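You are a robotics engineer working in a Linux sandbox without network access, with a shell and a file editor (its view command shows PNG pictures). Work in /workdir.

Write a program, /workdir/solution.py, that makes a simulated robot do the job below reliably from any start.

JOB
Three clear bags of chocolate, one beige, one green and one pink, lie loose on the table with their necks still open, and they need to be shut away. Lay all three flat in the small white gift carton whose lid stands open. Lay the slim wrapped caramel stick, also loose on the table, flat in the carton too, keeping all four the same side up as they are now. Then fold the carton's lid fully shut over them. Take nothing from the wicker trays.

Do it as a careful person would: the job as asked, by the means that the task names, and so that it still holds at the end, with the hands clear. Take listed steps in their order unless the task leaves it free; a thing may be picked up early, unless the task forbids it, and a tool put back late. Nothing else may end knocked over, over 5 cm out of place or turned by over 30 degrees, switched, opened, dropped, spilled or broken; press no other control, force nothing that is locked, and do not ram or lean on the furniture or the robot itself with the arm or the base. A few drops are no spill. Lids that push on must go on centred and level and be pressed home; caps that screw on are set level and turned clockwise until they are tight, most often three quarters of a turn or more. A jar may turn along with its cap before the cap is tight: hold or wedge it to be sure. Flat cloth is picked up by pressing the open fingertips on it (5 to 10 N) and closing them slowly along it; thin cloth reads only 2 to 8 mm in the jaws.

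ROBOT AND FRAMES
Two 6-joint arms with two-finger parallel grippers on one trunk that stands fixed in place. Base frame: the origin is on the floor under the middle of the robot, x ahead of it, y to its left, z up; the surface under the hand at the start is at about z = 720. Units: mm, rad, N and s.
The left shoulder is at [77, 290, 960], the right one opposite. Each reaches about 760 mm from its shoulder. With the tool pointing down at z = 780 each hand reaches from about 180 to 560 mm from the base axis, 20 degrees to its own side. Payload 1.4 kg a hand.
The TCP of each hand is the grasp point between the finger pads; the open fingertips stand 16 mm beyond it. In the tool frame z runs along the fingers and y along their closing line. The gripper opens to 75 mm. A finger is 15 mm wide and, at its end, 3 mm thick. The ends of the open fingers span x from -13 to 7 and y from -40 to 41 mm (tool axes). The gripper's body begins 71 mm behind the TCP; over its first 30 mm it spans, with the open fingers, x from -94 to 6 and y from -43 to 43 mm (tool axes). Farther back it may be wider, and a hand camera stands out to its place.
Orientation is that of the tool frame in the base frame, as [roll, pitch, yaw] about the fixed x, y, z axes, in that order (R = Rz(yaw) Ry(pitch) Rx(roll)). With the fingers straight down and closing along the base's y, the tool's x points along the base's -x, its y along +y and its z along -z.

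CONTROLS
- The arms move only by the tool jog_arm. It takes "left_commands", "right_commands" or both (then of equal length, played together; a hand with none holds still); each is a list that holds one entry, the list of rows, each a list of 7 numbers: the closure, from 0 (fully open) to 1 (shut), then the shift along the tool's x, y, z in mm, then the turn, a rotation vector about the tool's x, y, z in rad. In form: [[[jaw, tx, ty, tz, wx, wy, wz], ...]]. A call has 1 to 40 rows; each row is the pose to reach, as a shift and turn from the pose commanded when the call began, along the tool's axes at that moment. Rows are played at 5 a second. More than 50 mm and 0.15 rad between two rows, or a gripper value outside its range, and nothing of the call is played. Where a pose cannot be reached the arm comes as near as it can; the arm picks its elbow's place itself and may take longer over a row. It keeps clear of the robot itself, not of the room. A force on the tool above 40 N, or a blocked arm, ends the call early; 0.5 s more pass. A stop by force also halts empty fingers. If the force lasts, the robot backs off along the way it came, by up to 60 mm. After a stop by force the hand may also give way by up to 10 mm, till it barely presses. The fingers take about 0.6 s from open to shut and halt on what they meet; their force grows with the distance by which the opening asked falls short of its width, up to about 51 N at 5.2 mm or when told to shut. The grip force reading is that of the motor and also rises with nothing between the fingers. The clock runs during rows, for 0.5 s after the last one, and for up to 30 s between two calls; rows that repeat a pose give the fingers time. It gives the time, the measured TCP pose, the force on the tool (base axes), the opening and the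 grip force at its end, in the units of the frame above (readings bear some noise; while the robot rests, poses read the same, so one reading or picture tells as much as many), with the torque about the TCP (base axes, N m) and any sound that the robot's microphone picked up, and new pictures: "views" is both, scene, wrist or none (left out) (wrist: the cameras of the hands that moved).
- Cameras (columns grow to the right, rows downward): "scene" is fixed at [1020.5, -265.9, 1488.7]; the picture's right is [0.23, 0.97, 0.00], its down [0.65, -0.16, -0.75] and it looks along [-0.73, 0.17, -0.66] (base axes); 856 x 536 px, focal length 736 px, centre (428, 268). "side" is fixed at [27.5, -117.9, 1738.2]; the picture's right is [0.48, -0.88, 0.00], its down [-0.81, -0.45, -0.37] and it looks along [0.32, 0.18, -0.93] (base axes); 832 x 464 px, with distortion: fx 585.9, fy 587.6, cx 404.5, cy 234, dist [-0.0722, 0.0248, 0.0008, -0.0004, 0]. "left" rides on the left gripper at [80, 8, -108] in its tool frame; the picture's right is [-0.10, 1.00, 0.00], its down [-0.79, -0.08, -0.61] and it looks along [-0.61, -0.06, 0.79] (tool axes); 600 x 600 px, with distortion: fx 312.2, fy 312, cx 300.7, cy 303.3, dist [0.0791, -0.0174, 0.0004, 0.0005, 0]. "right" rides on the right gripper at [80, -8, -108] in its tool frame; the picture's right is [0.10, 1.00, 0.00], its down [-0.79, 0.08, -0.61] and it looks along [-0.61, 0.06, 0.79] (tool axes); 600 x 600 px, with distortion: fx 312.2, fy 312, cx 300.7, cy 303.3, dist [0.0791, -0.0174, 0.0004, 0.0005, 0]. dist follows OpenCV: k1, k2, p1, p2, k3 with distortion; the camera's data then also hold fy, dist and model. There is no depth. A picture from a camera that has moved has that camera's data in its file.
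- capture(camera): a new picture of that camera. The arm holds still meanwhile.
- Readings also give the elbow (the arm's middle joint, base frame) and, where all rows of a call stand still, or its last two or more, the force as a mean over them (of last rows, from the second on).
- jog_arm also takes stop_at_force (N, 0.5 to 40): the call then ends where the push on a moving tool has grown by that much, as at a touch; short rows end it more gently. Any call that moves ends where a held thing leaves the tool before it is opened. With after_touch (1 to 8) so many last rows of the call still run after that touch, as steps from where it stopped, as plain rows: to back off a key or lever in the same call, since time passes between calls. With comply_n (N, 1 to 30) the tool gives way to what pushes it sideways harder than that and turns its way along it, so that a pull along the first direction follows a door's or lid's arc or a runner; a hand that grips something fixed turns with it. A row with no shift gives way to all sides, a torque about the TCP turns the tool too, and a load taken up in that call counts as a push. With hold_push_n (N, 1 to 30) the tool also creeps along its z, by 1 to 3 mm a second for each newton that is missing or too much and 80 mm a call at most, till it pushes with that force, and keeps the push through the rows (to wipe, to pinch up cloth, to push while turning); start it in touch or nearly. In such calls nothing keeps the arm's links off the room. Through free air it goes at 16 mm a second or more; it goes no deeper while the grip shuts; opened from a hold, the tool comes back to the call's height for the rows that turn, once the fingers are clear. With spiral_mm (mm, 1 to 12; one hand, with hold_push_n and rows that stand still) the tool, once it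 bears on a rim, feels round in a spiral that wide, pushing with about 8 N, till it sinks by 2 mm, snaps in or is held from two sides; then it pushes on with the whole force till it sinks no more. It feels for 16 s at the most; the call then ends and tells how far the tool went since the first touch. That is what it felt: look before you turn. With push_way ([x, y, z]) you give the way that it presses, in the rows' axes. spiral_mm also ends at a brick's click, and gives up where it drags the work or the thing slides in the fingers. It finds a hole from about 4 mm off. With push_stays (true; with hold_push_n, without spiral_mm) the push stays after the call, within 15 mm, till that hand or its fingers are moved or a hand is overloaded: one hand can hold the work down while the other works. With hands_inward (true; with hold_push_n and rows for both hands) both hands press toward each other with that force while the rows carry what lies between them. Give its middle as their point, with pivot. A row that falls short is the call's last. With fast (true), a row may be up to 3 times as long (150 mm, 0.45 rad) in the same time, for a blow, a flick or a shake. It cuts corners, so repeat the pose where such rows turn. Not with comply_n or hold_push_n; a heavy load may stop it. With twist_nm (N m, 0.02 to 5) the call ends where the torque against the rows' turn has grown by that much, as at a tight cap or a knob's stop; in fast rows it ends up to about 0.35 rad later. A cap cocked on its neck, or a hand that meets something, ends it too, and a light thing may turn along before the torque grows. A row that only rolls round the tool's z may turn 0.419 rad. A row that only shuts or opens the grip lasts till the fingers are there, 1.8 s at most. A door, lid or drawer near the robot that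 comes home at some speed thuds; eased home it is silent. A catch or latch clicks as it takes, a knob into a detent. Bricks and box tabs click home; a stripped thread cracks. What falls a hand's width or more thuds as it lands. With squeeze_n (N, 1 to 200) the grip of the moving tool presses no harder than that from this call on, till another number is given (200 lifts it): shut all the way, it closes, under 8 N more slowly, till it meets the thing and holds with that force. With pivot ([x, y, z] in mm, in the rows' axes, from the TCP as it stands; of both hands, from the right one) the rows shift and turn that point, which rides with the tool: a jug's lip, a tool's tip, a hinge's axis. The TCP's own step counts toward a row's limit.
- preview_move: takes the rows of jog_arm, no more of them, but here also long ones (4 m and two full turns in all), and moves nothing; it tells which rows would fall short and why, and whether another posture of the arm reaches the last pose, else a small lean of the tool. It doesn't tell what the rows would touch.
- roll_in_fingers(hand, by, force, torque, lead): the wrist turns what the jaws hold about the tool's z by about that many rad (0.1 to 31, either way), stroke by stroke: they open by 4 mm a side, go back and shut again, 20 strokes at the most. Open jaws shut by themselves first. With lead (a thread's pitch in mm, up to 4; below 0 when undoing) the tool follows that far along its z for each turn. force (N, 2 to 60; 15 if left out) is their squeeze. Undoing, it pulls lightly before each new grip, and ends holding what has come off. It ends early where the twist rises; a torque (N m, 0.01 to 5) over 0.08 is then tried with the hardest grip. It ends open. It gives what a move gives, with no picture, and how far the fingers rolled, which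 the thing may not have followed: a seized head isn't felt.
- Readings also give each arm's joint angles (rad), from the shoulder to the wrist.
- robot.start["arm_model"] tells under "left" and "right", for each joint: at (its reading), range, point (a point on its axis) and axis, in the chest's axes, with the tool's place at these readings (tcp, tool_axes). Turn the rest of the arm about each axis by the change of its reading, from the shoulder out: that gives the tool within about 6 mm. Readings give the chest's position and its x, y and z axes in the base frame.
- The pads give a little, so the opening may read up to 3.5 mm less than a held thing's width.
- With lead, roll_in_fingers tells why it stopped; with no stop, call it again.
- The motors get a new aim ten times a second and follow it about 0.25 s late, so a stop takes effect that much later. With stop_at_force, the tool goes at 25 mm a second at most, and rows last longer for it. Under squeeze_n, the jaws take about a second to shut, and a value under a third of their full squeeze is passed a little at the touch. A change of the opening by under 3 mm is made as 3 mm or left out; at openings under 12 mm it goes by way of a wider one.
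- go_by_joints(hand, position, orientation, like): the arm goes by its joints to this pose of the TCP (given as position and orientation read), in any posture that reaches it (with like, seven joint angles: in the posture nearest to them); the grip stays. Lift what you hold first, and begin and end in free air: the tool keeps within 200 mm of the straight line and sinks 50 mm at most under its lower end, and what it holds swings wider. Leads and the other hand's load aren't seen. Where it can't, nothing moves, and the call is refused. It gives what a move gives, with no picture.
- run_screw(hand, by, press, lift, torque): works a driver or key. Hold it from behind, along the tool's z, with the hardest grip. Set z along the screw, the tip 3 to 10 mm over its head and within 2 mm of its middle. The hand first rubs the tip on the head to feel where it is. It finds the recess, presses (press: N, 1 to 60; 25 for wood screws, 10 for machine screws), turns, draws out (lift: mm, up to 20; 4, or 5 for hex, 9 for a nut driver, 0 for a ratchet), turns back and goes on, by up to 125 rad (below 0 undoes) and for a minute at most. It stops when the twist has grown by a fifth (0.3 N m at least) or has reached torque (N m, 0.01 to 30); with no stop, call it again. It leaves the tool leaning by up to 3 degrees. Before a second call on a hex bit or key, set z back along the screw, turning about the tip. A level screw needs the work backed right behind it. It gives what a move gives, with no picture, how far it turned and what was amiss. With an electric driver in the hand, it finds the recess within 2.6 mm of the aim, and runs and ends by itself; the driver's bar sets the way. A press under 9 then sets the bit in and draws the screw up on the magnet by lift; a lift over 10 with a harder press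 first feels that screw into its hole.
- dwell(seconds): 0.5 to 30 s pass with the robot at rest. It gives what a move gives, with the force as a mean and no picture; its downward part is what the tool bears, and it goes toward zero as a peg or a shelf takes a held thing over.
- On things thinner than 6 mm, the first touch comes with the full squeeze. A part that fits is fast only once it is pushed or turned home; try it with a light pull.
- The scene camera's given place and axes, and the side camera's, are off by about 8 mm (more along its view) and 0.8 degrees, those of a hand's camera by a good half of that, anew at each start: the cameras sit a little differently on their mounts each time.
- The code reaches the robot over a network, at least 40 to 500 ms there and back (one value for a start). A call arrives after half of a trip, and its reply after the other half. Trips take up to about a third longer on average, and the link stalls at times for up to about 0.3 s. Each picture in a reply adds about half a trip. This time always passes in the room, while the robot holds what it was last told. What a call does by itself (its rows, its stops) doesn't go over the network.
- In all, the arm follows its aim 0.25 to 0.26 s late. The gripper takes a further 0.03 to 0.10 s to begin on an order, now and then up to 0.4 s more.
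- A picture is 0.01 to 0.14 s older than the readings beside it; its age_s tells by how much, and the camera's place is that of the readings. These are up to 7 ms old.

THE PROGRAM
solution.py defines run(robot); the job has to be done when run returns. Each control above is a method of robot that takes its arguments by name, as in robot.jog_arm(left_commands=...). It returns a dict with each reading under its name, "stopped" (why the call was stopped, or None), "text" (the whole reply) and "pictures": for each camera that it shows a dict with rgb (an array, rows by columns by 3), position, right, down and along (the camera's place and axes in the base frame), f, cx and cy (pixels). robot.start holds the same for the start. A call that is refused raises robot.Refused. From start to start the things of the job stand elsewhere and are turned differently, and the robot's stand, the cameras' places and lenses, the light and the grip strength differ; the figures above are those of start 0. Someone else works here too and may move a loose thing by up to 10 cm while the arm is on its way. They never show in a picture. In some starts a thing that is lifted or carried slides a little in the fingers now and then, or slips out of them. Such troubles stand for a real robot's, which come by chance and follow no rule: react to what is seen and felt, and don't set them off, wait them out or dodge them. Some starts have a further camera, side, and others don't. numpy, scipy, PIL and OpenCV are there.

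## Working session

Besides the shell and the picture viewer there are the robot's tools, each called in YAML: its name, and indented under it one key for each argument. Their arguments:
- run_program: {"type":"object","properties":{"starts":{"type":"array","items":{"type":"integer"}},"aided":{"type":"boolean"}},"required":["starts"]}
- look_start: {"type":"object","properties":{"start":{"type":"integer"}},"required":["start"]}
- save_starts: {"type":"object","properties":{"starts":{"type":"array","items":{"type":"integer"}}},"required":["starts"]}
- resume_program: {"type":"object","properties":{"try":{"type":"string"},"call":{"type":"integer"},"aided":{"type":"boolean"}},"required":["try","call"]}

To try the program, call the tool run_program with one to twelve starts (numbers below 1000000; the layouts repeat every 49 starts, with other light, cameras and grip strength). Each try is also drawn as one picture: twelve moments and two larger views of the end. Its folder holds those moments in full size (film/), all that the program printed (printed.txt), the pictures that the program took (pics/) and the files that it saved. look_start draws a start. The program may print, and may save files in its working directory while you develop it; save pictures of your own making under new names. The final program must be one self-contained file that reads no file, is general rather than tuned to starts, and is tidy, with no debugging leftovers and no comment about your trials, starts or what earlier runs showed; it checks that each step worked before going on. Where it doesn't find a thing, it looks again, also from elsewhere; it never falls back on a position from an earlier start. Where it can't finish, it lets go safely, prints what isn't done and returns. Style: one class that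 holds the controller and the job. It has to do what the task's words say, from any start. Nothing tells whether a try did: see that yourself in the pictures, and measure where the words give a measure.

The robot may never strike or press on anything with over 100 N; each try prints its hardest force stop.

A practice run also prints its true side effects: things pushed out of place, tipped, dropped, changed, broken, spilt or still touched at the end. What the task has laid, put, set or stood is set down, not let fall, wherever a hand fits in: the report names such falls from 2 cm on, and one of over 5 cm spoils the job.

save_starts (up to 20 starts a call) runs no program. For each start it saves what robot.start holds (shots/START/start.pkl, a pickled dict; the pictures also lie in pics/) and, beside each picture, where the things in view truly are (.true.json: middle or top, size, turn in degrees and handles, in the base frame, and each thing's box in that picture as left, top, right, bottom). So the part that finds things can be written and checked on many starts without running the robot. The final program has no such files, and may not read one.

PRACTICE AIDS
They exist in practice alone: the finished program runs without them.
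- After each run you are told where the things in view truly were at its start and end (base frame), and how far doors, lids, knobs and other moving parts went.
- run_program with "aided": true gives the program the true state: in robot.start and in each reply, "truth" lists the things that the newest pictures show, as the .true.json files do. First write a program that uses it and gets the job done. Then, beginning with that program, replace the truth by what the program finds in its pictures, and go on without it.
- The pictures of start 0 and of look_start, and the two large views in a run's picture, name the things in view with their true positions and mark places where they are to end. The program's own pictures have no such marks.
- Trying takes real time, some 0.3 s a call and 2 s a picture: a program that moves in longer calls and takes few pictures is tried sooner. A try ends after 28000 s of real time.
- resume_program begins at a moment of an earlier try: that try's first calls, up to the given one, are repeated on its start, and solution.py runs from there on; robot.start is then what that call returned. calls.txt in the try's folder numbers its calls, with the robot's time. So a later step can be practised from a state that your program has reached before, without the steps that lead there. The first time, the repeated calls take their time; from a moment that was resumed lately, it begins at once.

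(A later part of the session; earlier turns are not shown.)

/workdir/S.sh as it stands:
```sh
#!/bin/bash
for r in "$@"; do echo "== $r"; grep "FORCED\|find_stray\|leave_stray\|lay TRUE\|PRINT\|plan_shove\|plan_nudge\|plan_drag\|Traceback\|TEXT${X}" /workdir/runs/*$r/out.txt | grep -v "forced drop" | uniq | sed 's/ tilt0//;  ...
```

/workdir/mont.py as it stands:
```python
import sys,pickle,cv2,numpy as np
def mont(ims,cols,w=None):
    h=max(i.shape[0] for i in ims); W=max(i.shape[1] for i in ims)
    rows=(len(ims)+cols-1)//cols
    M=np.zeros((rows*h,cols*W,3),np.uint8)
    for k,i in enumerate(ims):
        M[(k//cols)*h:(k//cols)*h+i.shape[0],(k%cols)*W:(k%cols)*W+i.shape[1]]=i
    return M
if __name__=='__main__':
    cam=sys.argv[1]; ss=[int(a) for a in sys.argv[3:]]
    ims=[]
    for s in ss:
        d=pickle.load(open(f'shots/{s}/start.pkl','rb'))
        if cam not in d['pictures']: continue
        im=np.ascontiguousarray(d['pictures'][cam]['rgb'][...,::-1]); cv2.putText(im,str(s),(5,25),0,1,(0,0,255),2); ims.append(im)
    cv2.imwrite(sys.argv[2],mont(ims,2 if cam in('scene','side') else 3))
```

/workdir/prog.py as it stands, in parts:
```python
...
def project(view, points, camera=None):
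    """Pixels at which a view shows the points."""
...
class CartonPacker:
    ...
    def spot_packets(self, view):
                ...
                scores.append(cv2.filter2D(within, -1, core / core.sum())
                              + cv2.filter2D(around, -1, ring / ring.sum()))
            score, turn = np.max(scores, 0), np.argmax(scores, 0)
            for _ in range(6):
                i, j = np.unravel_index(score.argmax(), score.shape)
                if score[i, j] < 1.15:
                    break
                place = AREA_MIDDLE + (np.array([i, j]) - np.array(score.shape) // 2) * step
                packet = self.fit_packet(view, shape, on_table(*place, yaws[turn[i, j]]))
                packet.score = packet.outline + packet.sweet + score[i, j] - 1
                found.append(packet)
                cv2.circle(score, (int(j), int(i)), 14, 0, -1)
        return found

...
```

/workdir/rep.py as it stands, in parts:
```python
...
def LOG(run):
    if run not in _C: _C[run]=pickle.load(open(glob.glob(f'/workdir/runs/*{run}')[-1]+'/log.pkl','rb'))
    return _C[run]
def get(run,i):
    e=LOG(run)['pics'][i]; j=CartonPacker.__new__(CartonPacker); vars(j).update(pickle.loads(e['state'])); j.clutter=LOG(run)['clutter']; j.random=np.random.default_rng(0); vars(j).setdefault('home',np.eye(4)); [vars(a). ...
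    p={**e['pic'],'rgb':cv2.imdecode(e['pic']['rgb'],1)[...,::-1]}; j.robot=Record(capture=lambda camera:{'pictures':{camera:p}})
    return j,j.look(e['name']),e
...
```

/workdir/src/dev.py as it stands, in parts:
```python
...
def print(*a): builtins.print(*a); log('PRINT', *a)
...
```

run_program:
  starts: [3069,3057,3063,3067,3071,3072]
  aided: true

```text
start 3069: the program ran to its end; ended at 1087 s after 440 calls; force stops 0; side effects: none; picture: runs/052_start3069/film.png
truly, at the start (base frame, mm): filled almond bag middle [377.0, -137.0, 724.0], turned -121.0 degrees; gift carton top [349.0, 23.0, 722.0], turned 164.0 degrees; filled matcha bag middle [233.0, -237.0, 724.0], turned 25.0 degrees; filled strawberry bag middle [290.0, 274.0, 724.0], turned -154.0 degrees; spare caramel slim stick middle [574.0, 149.0, 723.0], turned 155.0 degrees; gift carton lid middle [268.0, 45.0, 810.0], turned to 120.1 degrees (shut 0.0, open 150.0); gift carton middle [349.0, 23.0, 739.0], turned 164.0 degrees; berry cake middle [274.0, -444.0, 760.0], turned -95.0 degrees; berry cake middle [304.0, -446.0, 759.0], turned -95.0 degrees; lemon cake middle [340.0, -446.0, 762.0], turned -95.0 degrees; blueberry name card middle [558.0, -281.0, 734.0], turned -97.0 degrees; lemon cake middle [369.0, -447.0, 762.0], turned -95.0 degrees
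truly, at the end (base frame, mm): filled almond bag middle [349.0, 23.0, 737.0], turned -15.0 degrees; gift carton top [349.0, 23.0, 722.0], turned 164.0 degrees; filled matcha bag middle [350.0, 19.0, 745.0], turned -17.0 degrees; filled strawberry bag middle [349.0, 22.0, 728.0], turned 163.0 degrees; spare caramel slim stick middle [351.0, 27.0, 753.0], turned -16.0 degrees; gift carton lid middle [352.0, 22.0, 759.0], turned to -0.0 degrees (shut 0.0, open 150.0); lemon cake middle [340.0, -446.0, 762.0], turned -95.0 degrees; lemon cake middle [369.0, -447.0, 762.0], turned -95.0 degrees; berry cake middle [304.0, -446.0, 759.0], turned -95.0 degrees; berry cake middle [274.0, -444.0, 760.0], turned -95.0 degrees; lemon cake middle [399.0, -449.0, 764.0], turned -95.0 degrees; white cake middle [337.0, -500.0, 762.0], turned -95.0 degrees; white cake middle [369.0, -501.0, 764.0], turned -95.0 degrees; pistachio cake middle [305.0, -503.0, 761.0], turned -96.0 degrees; white cake middle [400.0, -503.0, 768.0], turned -95.0 degrees; pistachio cake middle [276.0, -500.0, 761.0], turned -95.0 degrees
truly, parts that move: gift carton lid turns from 0 (shut) to 150 (open) degrees: 120.1 at the start, -0 to 120.7 on the way, -0 at the end; spray bottle trigger turns from 0 (shut) to 20 (open) degrees: -0 at the start, -0 to -0 on the way, -0 at the end
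Setback: forced drop.
Setback: the right arm was stopped: stopped in row 4 (right hand): the held thing left the tool; the commanded pose is now the measured one.
Setback: forced drop.
Setback: forced drop.
The job is done.

start 3057: the program ran to its end; ended at 1200 s after 477 calls; force stops 0; side effects: none; picture: runs/052_start3057/film.png
truly, at the start (base frame, mm): filled almond bag middle [408.0, -130.0, 724.0], turned -87.0 degrees; gift carton top [349.0, 63.0, 722.0], turned 156.0 degrees; filled matcha bag middle [414.0, -201.0, 724.0], turned 87.0 degrees; filled strawberry bag middle [351.0, 302.0, 724.0], turned -96.0 degrees; spare caramel slim stick middle [662.0, 206.0, 723.0], turned -31.0 degrees; gift carton lid middle [272.0, 98.0, 810.0], turned to 120.1 degrees (shut 0.0, open 150.0); gift carton middle [349.0, 63.0, 739.0], turned 156.0 degrees; berry cake middle [439.0, -339.0, 760.0], turned -86.0 degrees; berry cake middle [468.0, -337.0, 759.0], turned -87.0 degrees; lemon cake middle [505.0, -331.0, 762.0], turned -86.0 degrees; cake menu card middle [408.0, -386.0, 757.0], turned -87.0 degrees; lemon cake middle [533.0, -327.0, 762.0], turned -87.0 degrees; pistachio cake middle [449.0, -394.0, 761.0], turned -87.0 degrees; pistachio cake middle [479.0, -392.0, 761.0], turned -87.0 degrees; lemon cake middle [563.0, -325.0, 764.0], turned -87.0 degrees; white cake middle [510.0, -385.0, 762.0], turned -87.0 degrees
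truly, at the end (base frame, mm): filled almond bag middle [347.0, 64.0, 728.0], turned -24.0 degrees; gift carton top [348.0, 63.0, 722.0], turned 156.0 degrees; filled matcha bag middle [347.0, 67.0, 745.0], turned 155.0 degrees; filled strawberry bag middle [347.0, 63.0, 737.0], turned 156.0 degrees; spare caramel slim stick middle [344.0, 60.0, 753.0], turned 156.0 degrees; gift carton lid middle [351.0, 62.0, 759.0], turned to -0.0 degrees (shut 0.0, open 150.0); berry cake middle [439.0, -339.0, 760.0], turned -86.0 degrees; cake menu card middle [408.0, -386.0, 757.0], turned -87.0 degrees; berry cake middle [468.0, -337.0, 759.0], turned -87.0 degrees; pistachio cake middle [449.0, -394.0, 761.0], turned -87.0 degrees; lemon cake middle [505.0, -331.0, 762.0], turned -86.0 degrees; pistachio cake middle [479.0, -392.0, 761.0], turned -87.0 degrees; white cake middle [510.0, -385.0, 762.0], turned -87.0 degrees; lemon cake middle [533.0, -327.0, 762.0], turned -87.0 degrees; tart menu card middle [414.0, -484.0, 749.0], turned -87.0 degrees; dark cake middle [492.0, -445.0, 757.0], turned -86.0 degrees
truly, parts that move: gift carton lid turns from 0 (shut) to 150 (open) degrees: 120.1 at the start, -0 to 120.6 on the way, -0 at the end
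Setback: forced drop.
Setback: the bag is not where it was seen.
Setback: forced drop.
Setback: forced drop.
Setback: forced drop.
The job is done.

start 3063: the program ran to its end; ended at 1267 s after 549 calls; force stops 0; side effects: open bag was dropped, not set down; open bag was dropped, not set down; picture: runs/052_start3063/film.png
truly, at the start (base frame, mm): filled almond bag middle [468.0, -228.0, 724.0], turned -131.0 degrees; gift carton top [526.0, 32.0, 722.0], turned -127.0 degrees; filled matcha bag middle [278.0, -261.0, 724.0], turned -87.0 degrees; filled strawberry bag middle [317.0, 280.0, 724.0], turned -48.0 degrees; spare caramel slim stick middle [544.0, 267.0, 723.0], turned -9.0 degrees; gift carton lid middle [475.0, -34.0, 810.0], turned to 120.1 degrees (shut 0.0, open 150.0); cake menu card middle [339.0, -461.0, 757.0], turned -86.0 degrees; berry cake middle [370.0, -414.0, 760.0], turned -86.0 degrees; pistachio cake middle [381.0, -469.0, 761.0], turned -86.0 degrees; berry cake middle [400.0, -411.0, 759.0], turned -86.0 degrees; pistachio cake middle [411.0, -467.0, 761.0], turned -86.0 degrees; tart menu card middle [347.0, -559.0, 749.0], turned -87.0 degrees; white cake middle [441.0, -459.0, 762.0], turned -86.0 degrees; milk tart middle [387.0, -575.0, 760.0], turned -87.0 degrees; lemon cake middle [436.0, -405.0, 762.0], turned -86.0 degrees; dark cake middle [424.0, -519.0, 757.0], turned -85.0 degrees
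truly, at the end (base frame, mm): filled almond bag middle [537.0, 25.0, 737.0], turned 52.0 degrees; gift carton top [536.0, 26.0, 722.0], turned -129.0 degrees; filled matcha bag middle [540.0, 22.0, 745.0], turned 51.0 degrees; filled strawberry bag middle [537.0, 24.0, 728.0], turned -129.0 degrees; spare caramel slim stick middle [541.0, 20.0, 753.0], turned -129.0 degrees; gift carton lid middle [538.0, 28.0, 759.0], turned to -0.0 degrees (shut 0.0, open 150.0); berry cake middle [370.0, -414.0, 760.0], turned -86.0 degrees; berry cake middle [400.0, -411.0, 759.0], turned -86.0 degrees; lemon cake middle [436.0, -405.0, 762.0], turned -86.0 degrees; cake menu card middle [339.0, -461.0, 757.0], turned -86.0 degrees; lemon cake middle [465.0, -401.0, 762.0], turned -86.0 degrees; pistachio cake middle [381.0, -469.0, 761.0], turned -86.0 degrees; pistachio cake middle [411.0, -467.0, 761.0], turned -86.0 degrees; lemon cake middle [494.0, -399.0, 764.0], turned -86.0 degrees; white cake middle [441.0, -459.0, 762.0], turned -86.0 degrees; white cake middle [473.0, -455.0, 764.0], turned -86.0 degrees
truly, parts that move: gift carton lid turns from 0 (shut) to 150 (open) degrees: 120.1 at the start, -0 to 126.2 on the way, -0 at the end; spray bottle trigger turns from 0 (shut) to 20 (open) degrees: -0 at the start, -0 to -0 on the way, -0 at the end
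Setback: forced drop.
Setback: forced drop.
Setback: the bag is not where it was seen.
Setback: the left hand has missed the bag.
Setback: forced drop.
Setback: forced drop.
The job is done.

start 3067: the program ran to its end; ended at 1448 s after 565 calls; force stops 0; side effects: none; picture: runs/052_start3067/film.png
truly, at the start (base frame, mm): filled almond bag middle [363.0, -112.0, 724.0], turned 6.0 degrees; gift carton top [435.0, 142.0, 722.0], turned 50.0 degrees; filled matcha bag middle [424.0, -256.0, 724.0], turned -79.0 degrees; filled strawberry bag middle [417.0, 335.0, 724.0], turned -79.0 degrees; spare caramel slim stick middle [652.0, 271.0, 723.0], turned -100.0 degrees; gift carton lid middle [488.0, 206.0, 810.0], turned to 120.1 degrees (shut 0.0, open 150.0); berry cake middle [355.0, -428.0, 760.0], turned -89.0 degrees; cake menu card middle [322.0, -474.0, 757.0], turned -89.0 degrees; berry cake middle [384.0, -427.0, 759.0], turned -89.0 degrees; pistachio cake middle [363.0, -484.0, 761.0], turned -89.0 degrees; pistachio cake middle [392.0, -483.0, 761.0], turned -89.0 degrees; lemon cake middle [421.0, -423.0, 762.0], turned -89.0 degrees; white cake middle [424.0, -477.0, 762.0], turned -89.0 degrees; lemon cake middle [450.0, -421.0, 762.0], turned -89.0 degrees; gift carton middle [435.0, 142.0, 739.0], turned 50.0 degrees; white cake middle [456.0, -474.0, 764.0], turned -89.0 degrees
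truly, at the end (base frame, mm): filled almond bag middle [431.0, 147.0, 728.0], turned 51.0 degrees; gift carton top [436.0, 143.0, 722.0], turned 49.0 degrees; filled matcha bag middle [435.0, 144.0, 737.0], turned 50.0 degrees; filled strawberry bag middle [437.0, 143.0, 745.0], turned 50.0 degrees; spare caramel slim stick middle [445.0, 137.0, 753.0], turned -131.0 degrees; gift carton lid middle [434.0, 140.0, 759.0], turned to -0.0 degrees (shut 0.0, open 150.0); berry cake middle [353.0, -431.0, 760.0], turned -88.0 degrees; berry cake middle [383.0, -430.0, 759.0], turned -89.0 degrees; lemon cake middle [419.0, -425.0, 762.0], turned -89.0 degrees; lemon cake middle [448.0, -423.0, 762.0], turned -89.0 degrees; lemon cake middle [478.0, -422.0, 763.0], turned -89.0 degrees; cake menu card middle [326.0, -477.0, 751.0], turned -88.0 degrees; pistachio cake middle [362.0, -487.0, 761.0], turned -89.0 degrees; pistachio cake middle [391.0, -486.0, 761.0], turned -89.0 degrees; white cake middle [423.0, -480.0, 762.0], turned -89.0 degrees; white cake middle [455.0, -477.0, 764.0], turned -89.0 degrees
truly, parts that move: gift carton lid turns from 0 (shut) to 150 (open) degrees: 120.1 at the start, 0 to 128.3 on the way, -0 at the end; spray bottle trigger turns from 0 (shut) to 20 (open) degrees: -0 at the start, -0 to -0 on the way, -0 at the end
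Setback: forced drop.
Setback: the left hand has missed the bag.
Setback: the bag is not where it was seen.
Setback: forced drop.
Setback: forced drop.
Setback: the left hand has missed the bag.
Setback: forced drop.
Setback: the caramel stick is not where it was seen.
The job is done.

start 3071: the program ran to its end; ended at 1093 s after 384 calls; force stops 0; side effects: gift carton was pushed out of place; open bag was dropped, not set down; picture: runs/052_start3071/film.png
truly, at the start (base frame, mm): filled almond bag middle [294.0, -125.0, 724.0], turned -141.0 degrees; gift carton top [449.0, -34.0, 722.0], turned -87.0 degrees; filled matcha bag middle [285.0, -268.0, 724.0], turned 77.0 degrees; filled strawberry bag middle [448.0, 215.0, 724.0], turned -77.0 degrees; spare caramel slim stick middle [438.0, 119.0, 723.0], turned -72.0 degrees; gift carton lid middle [453.0, -118.0, 810.0], turned to 120.1 degrees (shut 0.0, open 150.0); gift carton middle [449.0, -34.0, 739.0], turned -87.0 degrees; berry cake middle [363.0, -433.0, 760.0], turned -85.0 degrees; berry cake middle [392.0, -431.0, 759.0], turned -86.0 degrees; lemon cake middle [428.0, -425.0, 762.0], turned -86.0 degrees; lemon cake middle [457.0, -421.0, 762.0], turned -86.0 degrees; lemon cake middle [487.0, -418.0, 764.0], turned -86.0 degrees; cake menu card middle [332.0, -481.0, 757.0], turned -86.0 degrees; pistachio cake middle [374.0, -489.0, 761.0], turned -86.0 degrees; white cake middle [434.0, -479.0, 762.0], turned -86.0 degrees; pistachio cake middle [404.0, -487.0, 761.0], turned -86.0 degrees
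truly, at the end (base frame, mm): filled almond bag middle [458.0, -107.0, 724.0], turned -84.0 degrees; gift carton top [493.0, -196.0, 722.0], turned -89.0 degrees; filled matcha bag middle [495.0, -196.0, 737.0], turned 91.0 degrees; filled strawberry bag middle [490.0, -199.0, 728.0], turned -91.0 degrees; spare caramel slim stick middle [438.0, 119.0, 723.0], turned -72.0 degrees; gift carton lid middle [494.0, -285.0, 807.0], turned to 125.9 degrees (shut 0.0, open 150.0); berry cake middle [363.0, -433.0, 760.0], turned -85.0 degrees; berry cake middle [392.0, -431.0, 759.0], turned -86.0 degrees; lemon cake middle [428.0, -425.0, 762.0], turned -86.0 degrees; lemon cake middle [457.0, -421.0, 762.0], turned -86.0 degrees; cake menu card middle [332.0, -481.0, 757.0], turned -86.0 degrees; lemon cake middle [487.0, -418.0, 764.0], turned -86.0 degrees; pistachio cake middle [374.0, -489.0, 761.0], turned -86.0 degrees; pistachio cake middle [404.0, -487.0, 761.0], turned -86.0 degrees; white cake middle [434.0, -479.0, 762.0], turned -86.0 degrees; white cake middle [466.0, -474.0, 764.0], turned -86.0 degrees
truly, parts that move: gift carton lid turns from 0 (shut) to 150 (open) degrees: 120.1 at the start, 120.1 to 125.9 on the way, 125.9 at the end; spray bottle trigger turns from 0 (shut) to 20 (open) degrees: -0 at the start, -0 to -0 on the way, -0 at the end
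Setback: forced drop.
Setback: forced drop.
Setback: the bag can't be laid in as it is held.
Setback: forced drop.
Setback: no grip brings the bag to the carton.
Setback: no grip brings the bag to the carton.
Setback: no grip brings the bag to the carton.
Setback: no grip brings the bag to the carton.
Setback: no grip brings the bag to the carton.
Setback: no grip brings the bag to the carton.
Not done: laying the third bag in, laying the caramel stick in, shutting the lid.

start 3072: the program ran to its end; ended at 1432 s after 566 calls; force stops 0; side effects: none; picture: runs/052_start3072/film.png
truly, at the start (base frame, mm): filled almond bag middle [377.0, -131.0, 724.0], turned 98.0 degrees; gift carton top [343.0, 3.0, 722.0], turned 169.0 degrees; filled matcha bag middle [444.0, -295.0, 724.0], turned 121.0 degrees; filled strawberry bag middle [255.0, 307.0, 724.0], turned -84.0 degrees; spare caramel slim stick middle [607.0, 281.0, 723.0], turned 116.0 degrees; gift carton lid middle [261.0, 20.0, 810.0], turned to 120.1 degrees (shut 0.0, open 150.0); gift carton middle [343.0, 3.0, 739.0], turned 169.0 degrees
truly, at the end (base frame, mm): filled almond bag middle [333.0, 4.0, 737.0], turned 160.0 degrees; gift carton top [333.0, 1.0, 722.0], turned 165.0 degrees; filled matcha bag middle [335.0, 0.0, 728.0], turned -19.0 degrees; filled strawberry bag middle [329.0, -2.0, 745.0], turned -17.0 degrees; spare caramel slim stick middle [329.0, -1.0, 753.0], turned 165.0 degrees; gift carton lid middle [337.0, 0.0, 759.0], turned to -0.0 degrees (shut 0.0, open 150.0); berry cake middle [398.0, -449.0, 760.0], turned -83.0 degrees; berry cake middle [428.0, -446.0, 759.0], turned -84.0 degrees; lemon cake middle [463.0, -438.0,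 762.0], turned -83.0 degrees; cake menu card middle [370.0, -498.0, 757.0], turned -84.0 degrees; lemon cake middle [492.0, -433.0, 762.0], turned -84.0 degrees; pistachio cake middle [411.0, -504.0, 761.0], turned -84.0 degrees; lemon cake middle [522.0, -429.0, 764.0], turned -84.0 degrees; pistachio cake middle [441.0, -501.0, 761.0], turned -84.0 degrees; white cake middle [471.0, -492.0, 762.0], turned -84.0 degrees; white cake middle [503.0, -486.0, 764.0], turned -84.0 degrees
truly, parts that move: gift carton lid turns from 0 (shut) to 150 (open) degrees: 120.1 at the start, -0 to 122 on the way, -0 at the end; spray bottle trigger turns from 0 (shut) to 20 (open) degrees: -0 at the start, -0 to -0 on the way, -0 at the end
Setback: forced drop.
Setback: the right arm was stopped: stopped in row 5 (right hand): the held thing left the tool; the commanded pose is now the measured one.
Setback: forced drop.
Setback: forced drop.
Setback: forced drop.
Setback: the caramel stick is not where it was left.
Setback: the left arm was stopped: stopped in row 5 (left hand): the held thing left the tool; the commanded pose is now the measured one.
Setback: the hands have no room to meet.
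Setback: the right arm was stopped: stopped in row 25 (right hand): the held thing left the tool; the commanded pose is now the measured one.
The job is done.
```

```bash
cd /workdir && rm -rf runs/*/pics; grep -v "attempt\|note_packets\|slide miss" runs/052_start3071/out.txt | sed 's/fit_packet //; s/ tilt0//; s/ sz[78]//; s/  */ /g; s/ c0.00//; s/ rot\[[^]]*\]//' | cut -c1-150 | awk '/FORCED/{n++} n>=2' | uniq | head -95
```

```text
[148] FORCED DROP [-60.9 -39.1 72. ]/80.0
[150] set_jaw w0.0
[150] PRINT Setback: forced drop.
[156] track_carton [449.5 -65.9 720. ]/-87.3 lid121.0 ERR [-1.1 -0.4 0. ]/-0.3
[161] fit_carton p56 right met58 share0.79 lid121.0 ERR [-0.2 -0.1 2.8]/-1.1
[163] fit_carton p57 right met75 share0.70 lid121.0 ERR [-3.5 -1. 1.1]/-2.6
[163] find_stray p57 s0.68 c1.00 [-81.3 -24.8 -5.3]/92.3 nod-0 ERR almond [ 1.8 -0.9 -5.3]/3.0
[163] plan_grip 2.5 right p15 s0 l0 a-12 w70 
[163] leave_stray False TRUE [450.0, -67.0] almo [-84. -27. 4.] y-1 t0 | stra [ 2. -3. 8.] y-2 t0
[163] plan_grip 2.5 right p15 s0 l0 a-12 w70 
[165] best_packet p58 refind o0.52 s0.66 r0.04 t1.36 ERR almond [-11.3 -0.9 8.7]/-0.0
[165] plan_grip 2.5 right p7 s0 l0 a-12 w70 
[168] best_packet p59 refind o0.67 s0.73 r0.04 t1.45 ERR almond [-12.2 -1.1 11.8]/-0.0
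[173] lower h10.8 d[0.8 0.3] F[-7.2, -6.9, 2.2]
[174] set_jaw w46.0
[176] p60 pick o0.35 s0.72 r0.04 c1.00 t1.56 moved[2. 1. 0.]/0.0 ERR almond [-7.9 -0.1 5. ]/-0.2 tilt1
[176] p60 pick o0.61 s0.78 r0.04 c1.00 t1.89 moved[8. 1. 0.]/0.0 ERR almond [-1.9 -0.2 5. ]/-0.2 tilt1
[178] p61 lay o0.59 s0.82 r0.04 c1.00 t1.34 moved[1. 0. 0.]/0.0 ERR almond [-1. -1.2 3.6]/-0.5 tilt1
[178] fit_carton p61 right met17 share0.24 lid121.0 ERR [-63.8 -1.5 0.2]/-3.2
[182] search_carton [ 669.5 -225.3 720.5]/92.0 met116 share0.77 ERR [ 94.9 199.8 0.5]/179.0
[182] PRINT Setback: the bag can't be laid in as it is held.
[193] lower h4.2 d[1.3 2.1] F[-3.5, -2.7, 0.6]
[203] fit_carton p69 scene met49 share0.77 lid121.0 ERR [ 25.2 162.1 -0.2]/-179.1
[203] fit_carton p69 side met102 share0.68 lid121.0 ERR [ 32.8 165.7 -0.1]/-179.0
[203] fit_carton p69 left met101 share0.65 lid121.0 ERR [ 27.4 197.1 -0.7]/-179.3
[203] fit_carton p69 right met78 share0.60 lid121.0 ERR [ 12.8 159.7 -0.7]/-176.5
[207] search_carton [ 497.4 -194.3 724. ]/-88.6 met158 share0.88 ERR [-1.7 4.4 4. ]/0.4
[207] track_carton [ 497.4 -194.3 720. ]/-88.6 lid121.0 ERR [-1.7 4.4 0. ]/0.4
[207] plan_grip 2.3 right p30 s-30 l0 a-28 w75 
[209] best_packet p74 refind o0.77 s0.75 r-0.15 t1.42 ERR matcha [ 3.1 1.9 11. ]/1.0
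[209] plan_grip 3.3 right p30 s-30 l0 a-28 w75 
[209] plan_nudge 0.9 right from[79. -0.] [ 73.4 -15.6] x[-0.2 -0.8 0.5] z[-0.4 -0.4 -0.8]
[210] set_jaw w0.0
[217] lower h7.8 d[0.3 0.6] F[1.5, 1.2, 0.2]
[225] fit_carton p78 side met133 share0.80 lid121.0 ERR [ 1.8 -0.4 1.7]/0.1
[225] fit_carton p78 right met102 share0.66 lid121.0 ERR [ 5.8 -3.8 4.5]/0.9
[225] track_carton [ 497.3 -194.3 720. ]/-88.6 lid121.0 ERR [-1.7 4.3 0. ]/0.4
[225] plan_grip 2.1 right p30 s-10 l0 a5 w74 
[227] best_packet p79 refind o0.76 s0.84 r-0.14 t1.55 ERR matcha [ 4.2 -1.6 11. ]/-1.0
[227] plan_grip 1.9 right p15 s20 l0 a5 w75 
[229] best_packet p80 refind o0.72 s0.88 r-0.15 t1.48 ERR matcha [3.1 4.3 5. ]/0.5
[235] lower h1.5 d[-0.4 0.8] F[-0.5, -0.1, 2.1]
[236] set_jaw w42.9
[238] p81 pick o0.22 s0.49 r-0.15 c0.82 t1.11 moved[-5. 0.7 0. ]/3.0 ERR matcha [10.7 2.1 -1.7]/2.2
[238] p81 pick o0.33 s0.77 r-0.15 c0.91 t1.53 moved[-14. -0.4 0. ]/1.5 ERR matcha [ 1.7 1.1 -1.8]/0.7
[240] p82 lay o0.10 s0.82 r-0.15 c0.84 t1.24 moved[-0. 0. -0.]/-1.5 ERR matcha [ 1.4 -0. -1.3]/-0.3 tilt2
[240] fit_carton p82 right met49 share0.74 lid121.0 ERR [ 1.1 -1.3 -0.4]/-0.1
[249] lower h0.1 d[ 3.1 -0.2] F[-2.1, 0.5, 0.2]
[254] p83 lay o0.01 s0.76 r-0.15 c0.86 t1.22 moved[-3. -1. 0.]/0.0 ERR matcha [-1.9 0.9 -0.5]/-0.3
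[254] lay TRUE [493.0, -196.0] almo [-80. -29. 4.] y0 t0 | matc [ 0. 2. 17.] y0 t0 | stra [ 3. -3. 8.] y-2 t0
[254] count_in True [-0.2 5.2 12.5]/-90.3 carton ERR [ 1.1 -1.3 0. ]/-0.1
[259] fit_carton p87 right met88 share0.57 lid121.0 ERR [ 5.7 -2.6 4.2]/1.5
[259] track_carton [ 497.6 -194.2 720. ]/-88.6 lid121.0 ERR [-1.7 4.7 0. ]/0.4
[259] plan_grip inf right p-45 s-30 l-4 a-45 w75 
[261] best_packet p88 refind o0.47 s0.69 r0.04 t1.10 ERR almond [-3. 3.1 8. ]/0.5
[261] plan_grip inf right p-45 s-30 l-4 a-45 w75 
[261] plan_nudge 0.1 right from[-20. 0.] [-54.4 51.6] x[-0.6 -0.8 -0. ] z[ 0. 0. -1.]
[262] set_jaw w0.0
[271] lower h3.4 d[ 4.1 -0.3] F[-1.2, -0.7, 0.8]
[279] fit_carton p92 right met110 share0.73 lid121.0 ERR [ 2.3 -0.4 0.2]/-0.3
[279] track_carton [ 492.7 -197. 720. ]/-89.1 lid121.0 ERR [ 1. -0.3 0. ]/-0.1
[279] plan_grip 0.0 right p7 s0 l0 a-12 w70 
[281] best_packet p93 refind o0.84 s0.64 r0.04 t1.35 ERR almond [-6.8 1.1 11. ]/0.5
[281] plan_grip 0.0 right p7 s0 l0 a-12 w70 
[284] best_packet p94 refind o0.80 s0.50 r0.05 t1.20 ERR almond [-4.2 -1.2 8. ]/-1.0
[292] lower h1.8 d[-1.2 -0.9] F[-1.2, -0.5, 2.0]
[293] set_jaw w42.4
[295] p95 pick o0.33 s0.79 r0.05 c1.00 t1.60 moved[ 5. 0.1 -0. ]/1.5 ERR almond [0.1 0.1 0.1]/1.3 tilt1
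[295] p95 pick o0.33 s0.79 r0.05 c1.00 t1.62 moved[ 5. 0.1 -0. ]/1.5 ERR almond [0.1 0.1 0.1]/1.3 tilt1
[296] FORCED DROP [-72.9 -47.3 68. ]/90.6
[298] set_jaw w0.0
[298] PRINT Setback: forced drop.
[304] fit_carton p99 right met97 share0.63 lid121.0 ERR [ 8. -4. 6.1]/0.5
[304] track_carton [ 497.8 -193.8 720. ]/-88.6 lid121.0 ERR [-2.1 4.8 0. ]/0.4
[311] find_stray p102 s0.81 c1.00 [-87.8 -38. 5.2]/95.3 nod8 ERR almond [-0.3 0. 5.2]/0.7
[311] plan_grip inf right p-45 s-30 l-4 a-45 w75 
[311] count_in False [-87.8 -38. 5.2]/95.3 carton ERR [-2.1 4.8 0. ]/0.4
[311] leave_stray False TRUE [493.0, -196.0] almo [-90. -33. 4.] y5 t0 | matc [ 0. 2. 17.] y0 t0 | stra [ 3. -3. 8.] y-2 t0
[311] plan_grip inf right p-45 s-30 l-4 a-45 w75 
[313] best_packet p103 refind o0.31 s0.82 r0.05 t1.45 ERR almond [-1.9 -0.5 -1.5]/0.7
[313] plan_grip inf right p-45 s-30 l-4 a-45 w75 
[313] plan_shove LOGFAIL AttributeError("'types.SimpleNamespace' object has no attribute 'arm'")
[313] PRINT Setback: no grip brings the bag to the carton.
[318] fit_carton p107 right met99 share0.64 lid121.0 ERR [ 7.4 -3.3 5.7]/0.5
[318] track_carton [ 497.8 -193.9 720. ]/-88.6 lid121.0 ERR [-2. 4.8 0. ]/0.4
[323] find_stray p109 s0.80 c1.00 [-89. -37.3 5.9]/95.3 nod6 ERR almond [0.5 1.1 5.9]/0.7
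[323] plan_grip inf right p-45 s-30 l-4 a-45 w75 
[323] count_in False [-89. -37.3 5.9]/95.3 carton ERR [-2. 4.8 0. ]/0.4
[323] leave_stray False TRUE [493.0, -196.0] almo [-90. -33. 4.] y5 t0 | matc [ 0. 2. 17.] y0 t0 | stra [ 3. -3. 8.] y-2 t0
[323] plan_grip inf right p-45 s-30 l-4 a-45 w75 
[325] best_packet p110 refind o0.44 s0.80 r0.05 t1.46 ERR almond [-1.3 -0.2 2.1]/0.7
[325] plan_grip inf right p-45 s-30 l-4 a-45 w75 
[325] plan_shove LOGFAIL AttributeError("'types.SimpleNamespace' object has no attribute 'arm'")
[325] PRINT Setback: no grip brings the bag to the carton.
[330] fit_carton p114 right met96 share0.63 lid121.0 ERR [ 1.5 0.4 -1.6]/-0.1
```

```bash
cd /workdir && export OMP_NUM_THREADS=1 OPENBLAS_NUM_THREADS=1; python3 rep.py 052_start3071 59 60 61 62 63 64 65 66 67; grep "FORCED\|plan_shove\|track_carton\|lay TRUE" runs/052_start3071/out.txt | head -12 | cut -c1-150; python3 - <<'E'
from rep import *
P=LOG('052_start3071')['pics']
for i in range(58,68): print(i,P[i]['call'],P[i]['name'],P[i]['truth']['gift carton'].get('centre'),P[i]['truth']['gift carton']['yaw'])
E
```

```text
[38] track_carton [447.9 -33.  720. ]/-86.7 lid121.0 ERR [-1.1 -1.1  0. ]/0.3
[54] FORCED DROP [-72.3  12.4  71. ]/92.3
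[62] track_carton [448.9 -34.9 720. ]/-87.3 lid121.0 ERR [-0.1 -0.   0. ]/-0.3
[70] plan_shove 0.7 left
[90] track_carton [450.2 -66.4 720. ]/-88.2 lid121.0 ERR [-0.6  0.2  0. ]/-0.2
[128] lay TRUE [450.0, -67.0] stra [ 1. -3.  8.] y-1 t0
[133] track_carton [449.7 -65.8 720. ]/-87.4 lid121.0 ERR [-1.2 -0.2  0. ]/0.6
[148] FORCED DROP [-60.9 -39.1  72. ]/80.0
[156] track_carton [449.5 -65.9 720. ]/-87.3 lid121.0 ERR [-1.1 -0.4  0. ]/-0.3
[207] track_carton [ 497.4 -194.3  720. ]/-88.6 lid121.0 ERR [-1.7  4.4  0. ]/0.4
[225] track_carton [ 497.3 -194.3  720. ]/-88.6 lid121.0 ERR [-1.7  4.3  0. ]/0.4
[254] lay TRUE [493.0, -196.0] almo [-80. -29.   4.] y0 t0 | matc [ 0.  2. 17.] y0 t0 | stra [ 3. -3.  8.] y-2 t0
58 165 right [450.0, -67.0, 739.0] -87.0
59 168 right [450.0, -67.0, 739.0] -87.0
60 176 right [449.0, -62.0, 766.0] -88.0
61 178 right [465.0, -141.0, 799.0] -87.0
62 179 scene [465.0, -141.0, 799.0] -87.0
63 180 side [465.0, -141.0, 799.0] -87.0
64 181 left [465.0, -141.0, 799.0] -87.0
65 182 right [465.0, -141.0, 799.0] -87.0
66 200 scene None -89.0
67 201 side None -89.0
```

View /workdir/v/a.png

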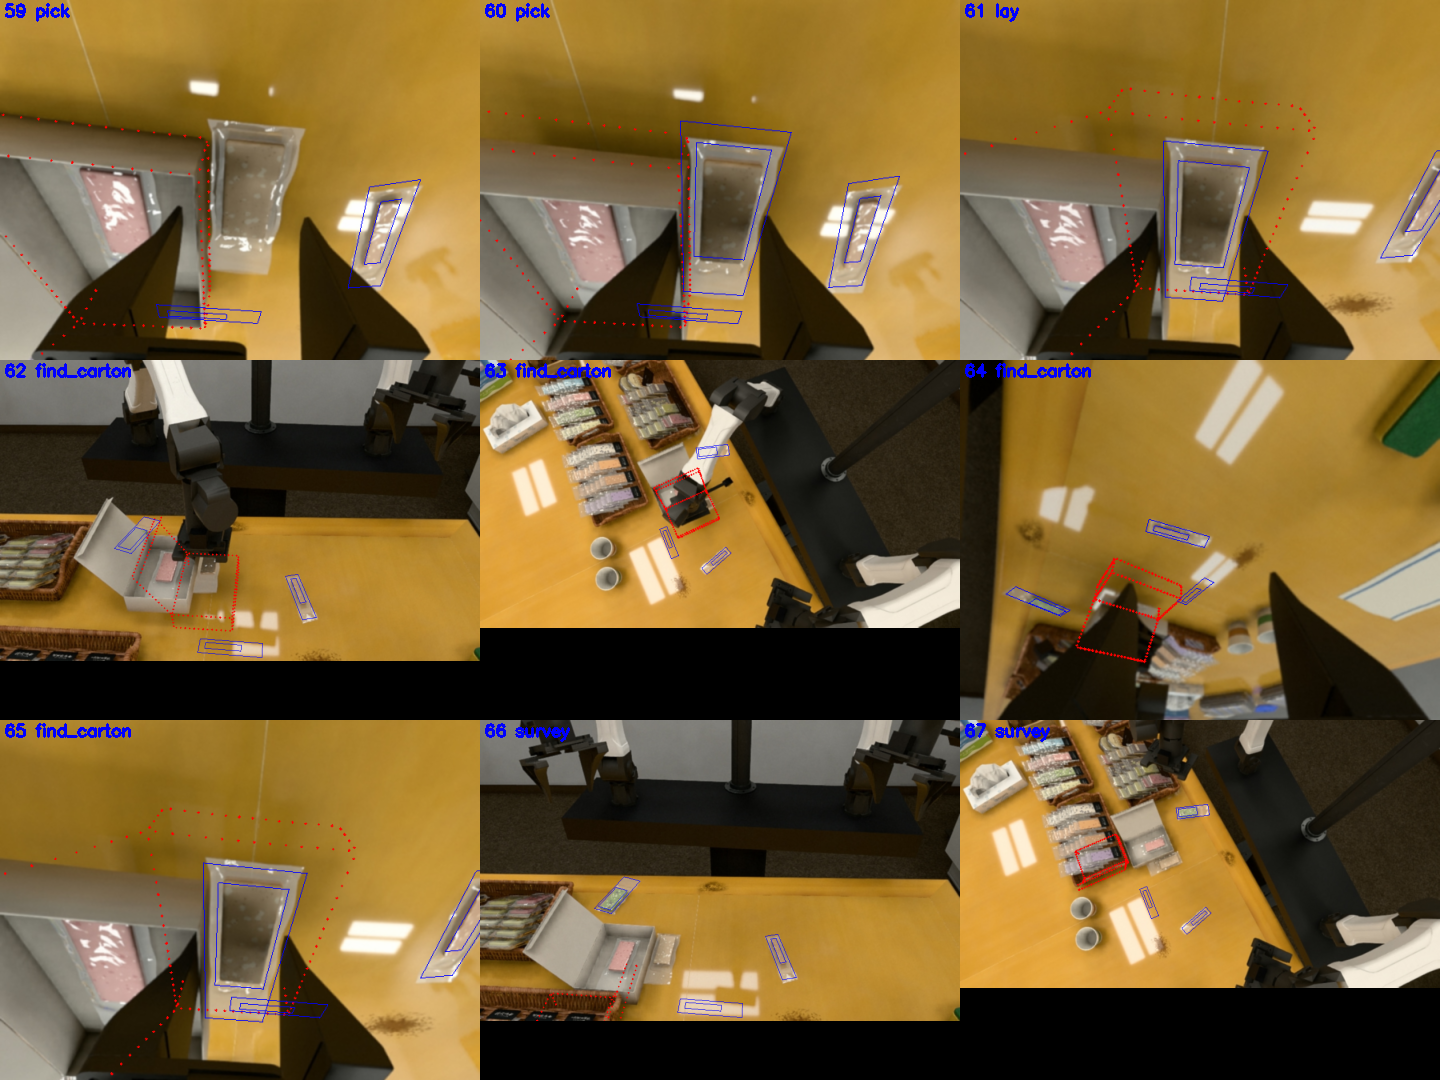

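```bash
cd /workdir && export OMP_NUM_THREADS=1 OPENBLAS_NUM_THREADS=1; X='\|RELAY' ./S.sh 052_start3067 | grep -v leave_stray | cut -c1-135; python3 - <<'E'
from rep import *
P=LOG('052_start3067')['pics']; last=None
for i,e in enumerate(P):
    if e['name']=='side' and e['why']=='survey':
        j,v,_=get('052_start3067',i); u=project(v,np.array([380,-470,750.])).astype(int); c=v.rgb[max(u[1]-40,0):u[1]+40,u[0]-40:u[0]+40]
        if last is not None: print(i,e['call'],abs(c-last).mean().round(1),end=' | ')
        last=c
E
```

```text
== 052_start3067
[51] FORCED DROP [-84.6 41 66 ]/82.2
[64] find_stray p26 s0.89 c1.00 [-90.8 48 8.4]/76.5 nod7 ERR almond [-2.3 2.3 8.4]/-1.5
[76] PRINT Setback: the left hand has missed the bag.
[89] find_stray p34 s0.69 c1.00 [-88.1 50.6 7.1]/81.0 nod1 ERR almond [2.2 1.1 7.1]/1.7
[157] lay  almo [-0 6 8]
[162] plan_grip 3.0 right p7 s0 l0 a-12 w70 RELAY [ 400 -120 720]/-45.0
[164] plan_grip 3.1 right p7 s0 l0 a-12 w70 RELAY [ 340 -120 720]/45.0
[164] plan_nudge none
[167] PRINT Setback: the bag is not where it was seen.
[174] plan_grip 6.5 right p-15 s30 l0 a5 w75 RELAY [ 400 -120 720]/-45.0
[176] plan_grip 6.2 right p-15 s30 l0 a5 w75 RELAY [ 340 -180 720]/-45.0
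[176] plan_nudge none
[222] FORCED DROP [-58.2 -47.7 64.2]/-92.1
[235] find_stray p72 s0.82 c0.84 [-90.6 -52.3 0 ]/-87.6 nod-0 ERR matcha [ 1.7 -1.3 0 ]/-179.0 tilt180
[237] plan_nudge 0.1 left from[-79 -0] [ 57.9 -47.7] x[ 0.5 0.9 -0 ] z[-0 -0 -1]
[296] plan_grip 2.9 right p7 s0 l0 a-12 w70 RELAY [ 340 -120 720]/-135.0
[298] plan_grip 3.1 right p7 s0 l0 a-12 w70 RELAY [340 -60 720]/180.0
[298] plan_nudge none
[359] lay  almo [-1 6 8] | matc [ 0 1 17]
[380] FORCED DROP [ 72.7 68.7 188.9]/-66.0
[398] find_stray p113 s0.47 c0.88 [ -3.5 161.7 12 ]/-112.6 nod-2 ERR strawberry [-4 8.6 12 ]/4.8
[410] PRINT Setback: the left hand has missed the bag.
[423] find_stray p121 s0.77 c0.94 [ -3 162 0]/-118.4 nod-0 ERR strawberry [-4.7 1.5 0 ]/-1.2
[454] lay  almo [-1 7 8] | matc [-0 4 17] | stra [-1 2 25]
[477] FORCED DROP [ 31.6 -117.9 114.3]/-88.9
[495] find_stray p141 s0.57 c0.99 [ 36.2 -137.4 25.2]/-90.7 nod8 ERR caramel [-2.8 2.9 26.2]/0.5
[500] PRINT Setback: the caramel stick is not where it was seen.
[512] find_stray p150 s0.61 c1.00 [ 31.4 -140.3 0 ]/-92.2 nod-0 ERR caramel [ 0.2 -2.1 1 ]/-1.0
[545] lay  almo [-0 6 8] | matc [ 1 2 17] | stra [ 1 -1 25] | cara [ 2 -10 33]
[556] TEXT None ['heard: thud']
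[565] PRINT The job is done.
22 57 1.0 | 30 82 1.0 | 39 121 1.0 | 48 160 1.0 | 54 172 1.0 | 61 204 12.6 | 68 228 1.0 | 75 252 1.0 | 83 294 1.0 | 90 325 1.0 | 99 362 1.0 | 106 386 1.0 | 117 416 1.0 | 128 457 1.0 | 135 483 1.0 | 145 504 1.0 | 157 548 1.0 | 
```

```bash
cd /workdir && export OMP_NUM_THREADS=1 OPENBLAS_NUM_THREADS=1; awk -F'[][]' '$2>=162 && $2<=204' runs/052_start3067/out.txt | grep -v "attempt\|fit_carton" | sed 's/fit_packet //; s/ tilt0//; s/ sz[78]//; s/  */ /g; s/ c0.00//' | cut -c1-150; python3 rep.py 052_start3067 47 53 57 58 59 60
```

```text
[162] track_carton [435.5 144. 720. ]/49.6 lid121.0 ERR [1.8 0.9 0. ]/-0.4
[162] note_packets p50 car 2.29 [652. 275.] | bag 2.29 [ 422. -258.] | bag 1.56 [417. 339.]
[162] plan_grip 3.0 right p7 s0 l0 a-12 w70 RELAY [ 400. -120. 720.]/-45.0
[164] best_packet p51 refind o0.77 s0.84 r-0.16 t1.50 ERR matcha [-5.4 -1.8 5. ]/1.0
[164] plan_grip 3.1 right p7 s0 l0 a-12 w70 RELAY [ 340. -120. 720.]/45.0
[164] plan_nudge none
[167] best_packet p52 refind o0.28 s0.61 r-0.17 t0.87 ERR matcha [-4.4 6.1 5. ]/9.5
[167] PRINT Setback: the bag is not where it was seen.
[174] track_carton [435.4 143.7 720. ]/49.6 lid121.0 ERR [1.6 0.8 0. ]/-0.4
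[174] note_packets p56 car 2.28 [651. 275.] | bag 2.24 [ 410. -308.] | bag 1.56 [417. 339.]
[174] plan_grip 6.5 right p-15 s30 l0 a5 w75 RELAY [ 400. -120. 720.]/-45.0
[176] best_packet p57 refind o0.79 s0.72 r-0.17 t1.44 ERR matcha [-3.4 -1.2 8. ]/2.0
[176] plan_grip 6.2 right p-15 s30 l0 a5 w75 RELAY [ 340. -180. 720.]/-45.0
[176] plan_nudge none
[178] best_packet p58 refind o0.71 s0.80 r-0.17 t1.43 ERR matcha [-4.3 -3.2 5. ]/2.0
[185] lower h2.0 d[0.6 0.3] rot[-0. 0.1 -0.1] F[5.2, 1.6, 0.9]
[186] set_jaw w42.5
[188] p59 pick o0.43 s0.57 r-0.17 c0.74 t1.37 moved[-3. 0.9 0. ]/1.5 ERR matcha [-1.2 -2.3 5.8]/2.1 tilt15
[188] p59 pick o0.28 s0.70 r-0.17 c0.73 t1.37 moved[-8. 0.8 0. ]/1.5 ERR matcha [-6.2 -2.5 5.7]/2.1 tilt15
[198] lower h2.4 d[-1.6 0.4] rot[ 0.3 0.7 -0. ] F[3.7, -0.6, 0.4]
```

View /workdir/v/a.png

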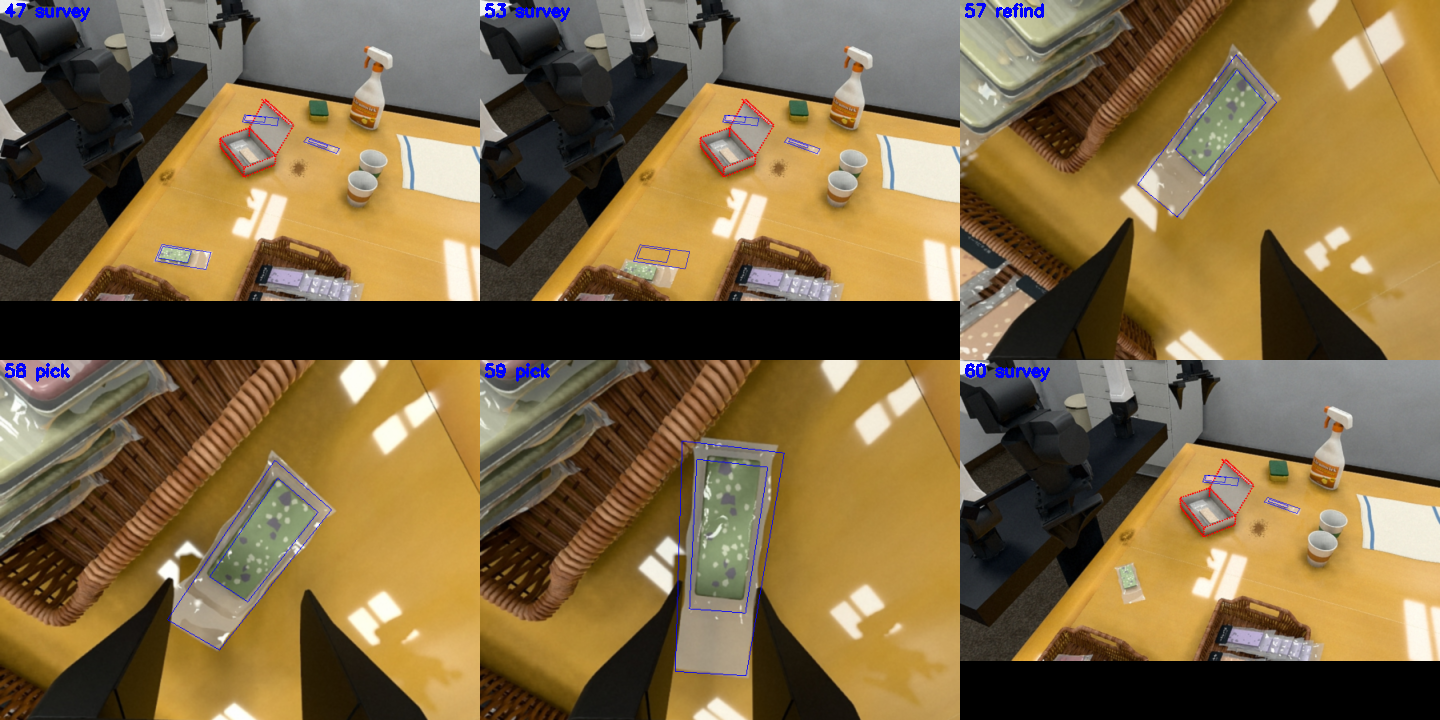

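```bash
cd /workdir && cat > t64.py <<'E'
import re,glob,numpy as np
R=[]
for f in sorted(glob.glob('runs/0[345]*/out.txt')):
    for l in open(f):
        m=re.search(r'find_stray p\d+ s\S+ c\S+ \[(.*?)\]/(\S+) nod(\S+) ERR (\w+) \[(.*?)\]/\S+ sz\d+ tilt(\d+)',l)
        if not m: continue
        x,y,z=map(float,m[1].split()); yaw=np.radians(float(m[2])); nod=float(m[3]); e=[float(a) for a in m[5].split()]; t=int(m[6])
        if abs(x)<55.3 and abs(y)<80.5: continue
        L,W=(57,14) if m[4]=='caramel' else (63,23)
        P=np.array([[x+a*L*np.cos(yaw)-b*W*np.sin(yaw),y+a*L*np.sin(yaw)+b*W*np.cos(yaw)] for a in np.linspace(-1,1,7) for b in(-1,1)])
        gap=(abs(P)-[55.3,80.5]).max(1).min()
        R.append((min(t,180-t)<3 and z-e[2]<3,m[4][:4],round(z),round(nod),round(z-e[2]),t,round(gap)))
print('name z nod truez tilt gap')
F=[r[1:] for r in R if r[0]]; print('flat',len(F),[r for r in F if r[1] or r[2]]); print('not flat',[r[1:] for r in R if not r[0]])
E
python3 t64.py; X='\|RELAY' ./S.sh 052_start3072 | grep -v "leave_stray\|TEXT" | cut -c1-125 | tail -22
```

```text
name z nod truez tilt gap
flat 47 [('cara', 9, 11, -1, 180, 137), ('cara', 12, -3, -1, 0, 102), ('cara', 8, -5, -1, 180, 91), ('cara', 8, -1, -1, 180, 91), ('cara', 8, 6, -1, 0, 13), ('cara', 6, -3, -1, 0, 224), ('almo', 13, 5, 0, 180, 23), ('cara', 8, -9, -1, 0, 15), ('almo', 8, 7, 0, 0, 3), ('almo', 7, 1, 0, 0, 7), ('stra', 12, -2, 0, 0, 14), ('cara', 25, 8, -1, 0, 0), ('cara', 8, 3, -1, 0, 8), ('almo', -5, 0, 0, 0, 1), ('almo', 5, 8, 0, 0, 6), ('almo', 6, 6, 0, 0, 7), ('almo', 5, 6, 0, 0, 7), ('almo', 6, 4, 0, 0, 8), ('almo', 7, 4, 0, 0, 8), ('almo', 6, 4, 0, 0, 7), ('cara', 5, 7, -1, 0, 9)]
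not flat [('matc', 0, 0, 2, 176, 12), ('stra', 22, -15, 21, 21, -32), ('stra', 19, -21, 20, 19, -26), ('matc', 20, -22, 20, 20, -24), ('matc', 6, -1, 6, 7, 6), ('matc', 0, 0, 4, 4, 3), ('stra', 28, -23, 28, 27, -48)]
== 052_start3072
[53] FORCED DROP [-53.2 69.2 68.6]/79.2
[66] find_stray p26 s0.72 c0.77 [-83.8 73.3 6 ]/89.7 nod-1 ERR matcha [0.8 5.2 0 ]/-0.8 tilt7
[81] PRINT Setback: the right arm was stopped: stopped in row 5 (right hand): the held thing left the tool; the commanded pos
[98] find_stray p38 s0.73 c0.82 [-96.1 76.4 0 ]/104.0 nod-0 ERR matcha [ 1.8 6.4 -4 ]/0.5 tilt4
[100] plan_nudge none
[131] lay  matc [-3 2 8]
[152] FORCED DROP [-59.1 96.9 68.8]/45.1
[165] find_stray p56 s0.78 c1.00 [-61 116.4 0 ]/21.8 nod-0 ERR almond [-5.7 1.9 0 ]/-0.0
[196] lay  almo [ 3 -2 17] y-5 t0 | matc [-1 1 8] y-4 t0
[216] FORCED DROP [ 2.9 -87.9 69.2]/109.8
[229] find_stray p74 s0.77 c0.80 [ 1.1 -99.8 27.7]/105.7 nod-23 ERR strawberry [ 2.2 5.2 -0.3]/2.8 tilt27
[292] lay  almo [ 2 -3 17] y-5 t0 | matc [-2 1 8] y-4 t0 | stra [ 3 5 25]
[314] FORCED DROP [-59.2 -67.4 71.7]/-64.8
[336] PRINT Setback: the caramel stick is not where it was left.
[356] PRINT Setback: the left arm was stopped: stopped in row 5 (left hand): the held thing left the tool; the commanded pose
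[369] find_stray p114 s0.91 c1.00 [-99.7 -95.2 0 ]/-88.8 nod-0 ERR caramel [2.2 4.8 1 ]/-178.7 tilt180
[385] PRINT Setback: the hands have no room to meet.
[465] PRINT Setback: the right arm was stopped: stopped in row 25 (right hand): the held thing left the tool; the commanded p
[479] find_stray p139 s0.65 c0.91 [-64.8 99.9 4.7]/43.2 nod7 ERR caramel [-5.7 3.7 5.7]/1.3
[545] lay  almo [ 2 -3 17] y-5 t0 | matc [-2 1 8] y-4 t0 | stra [ 3 5 25] | cara [ 3 4 33]
[566] PRINT The job is done.
```

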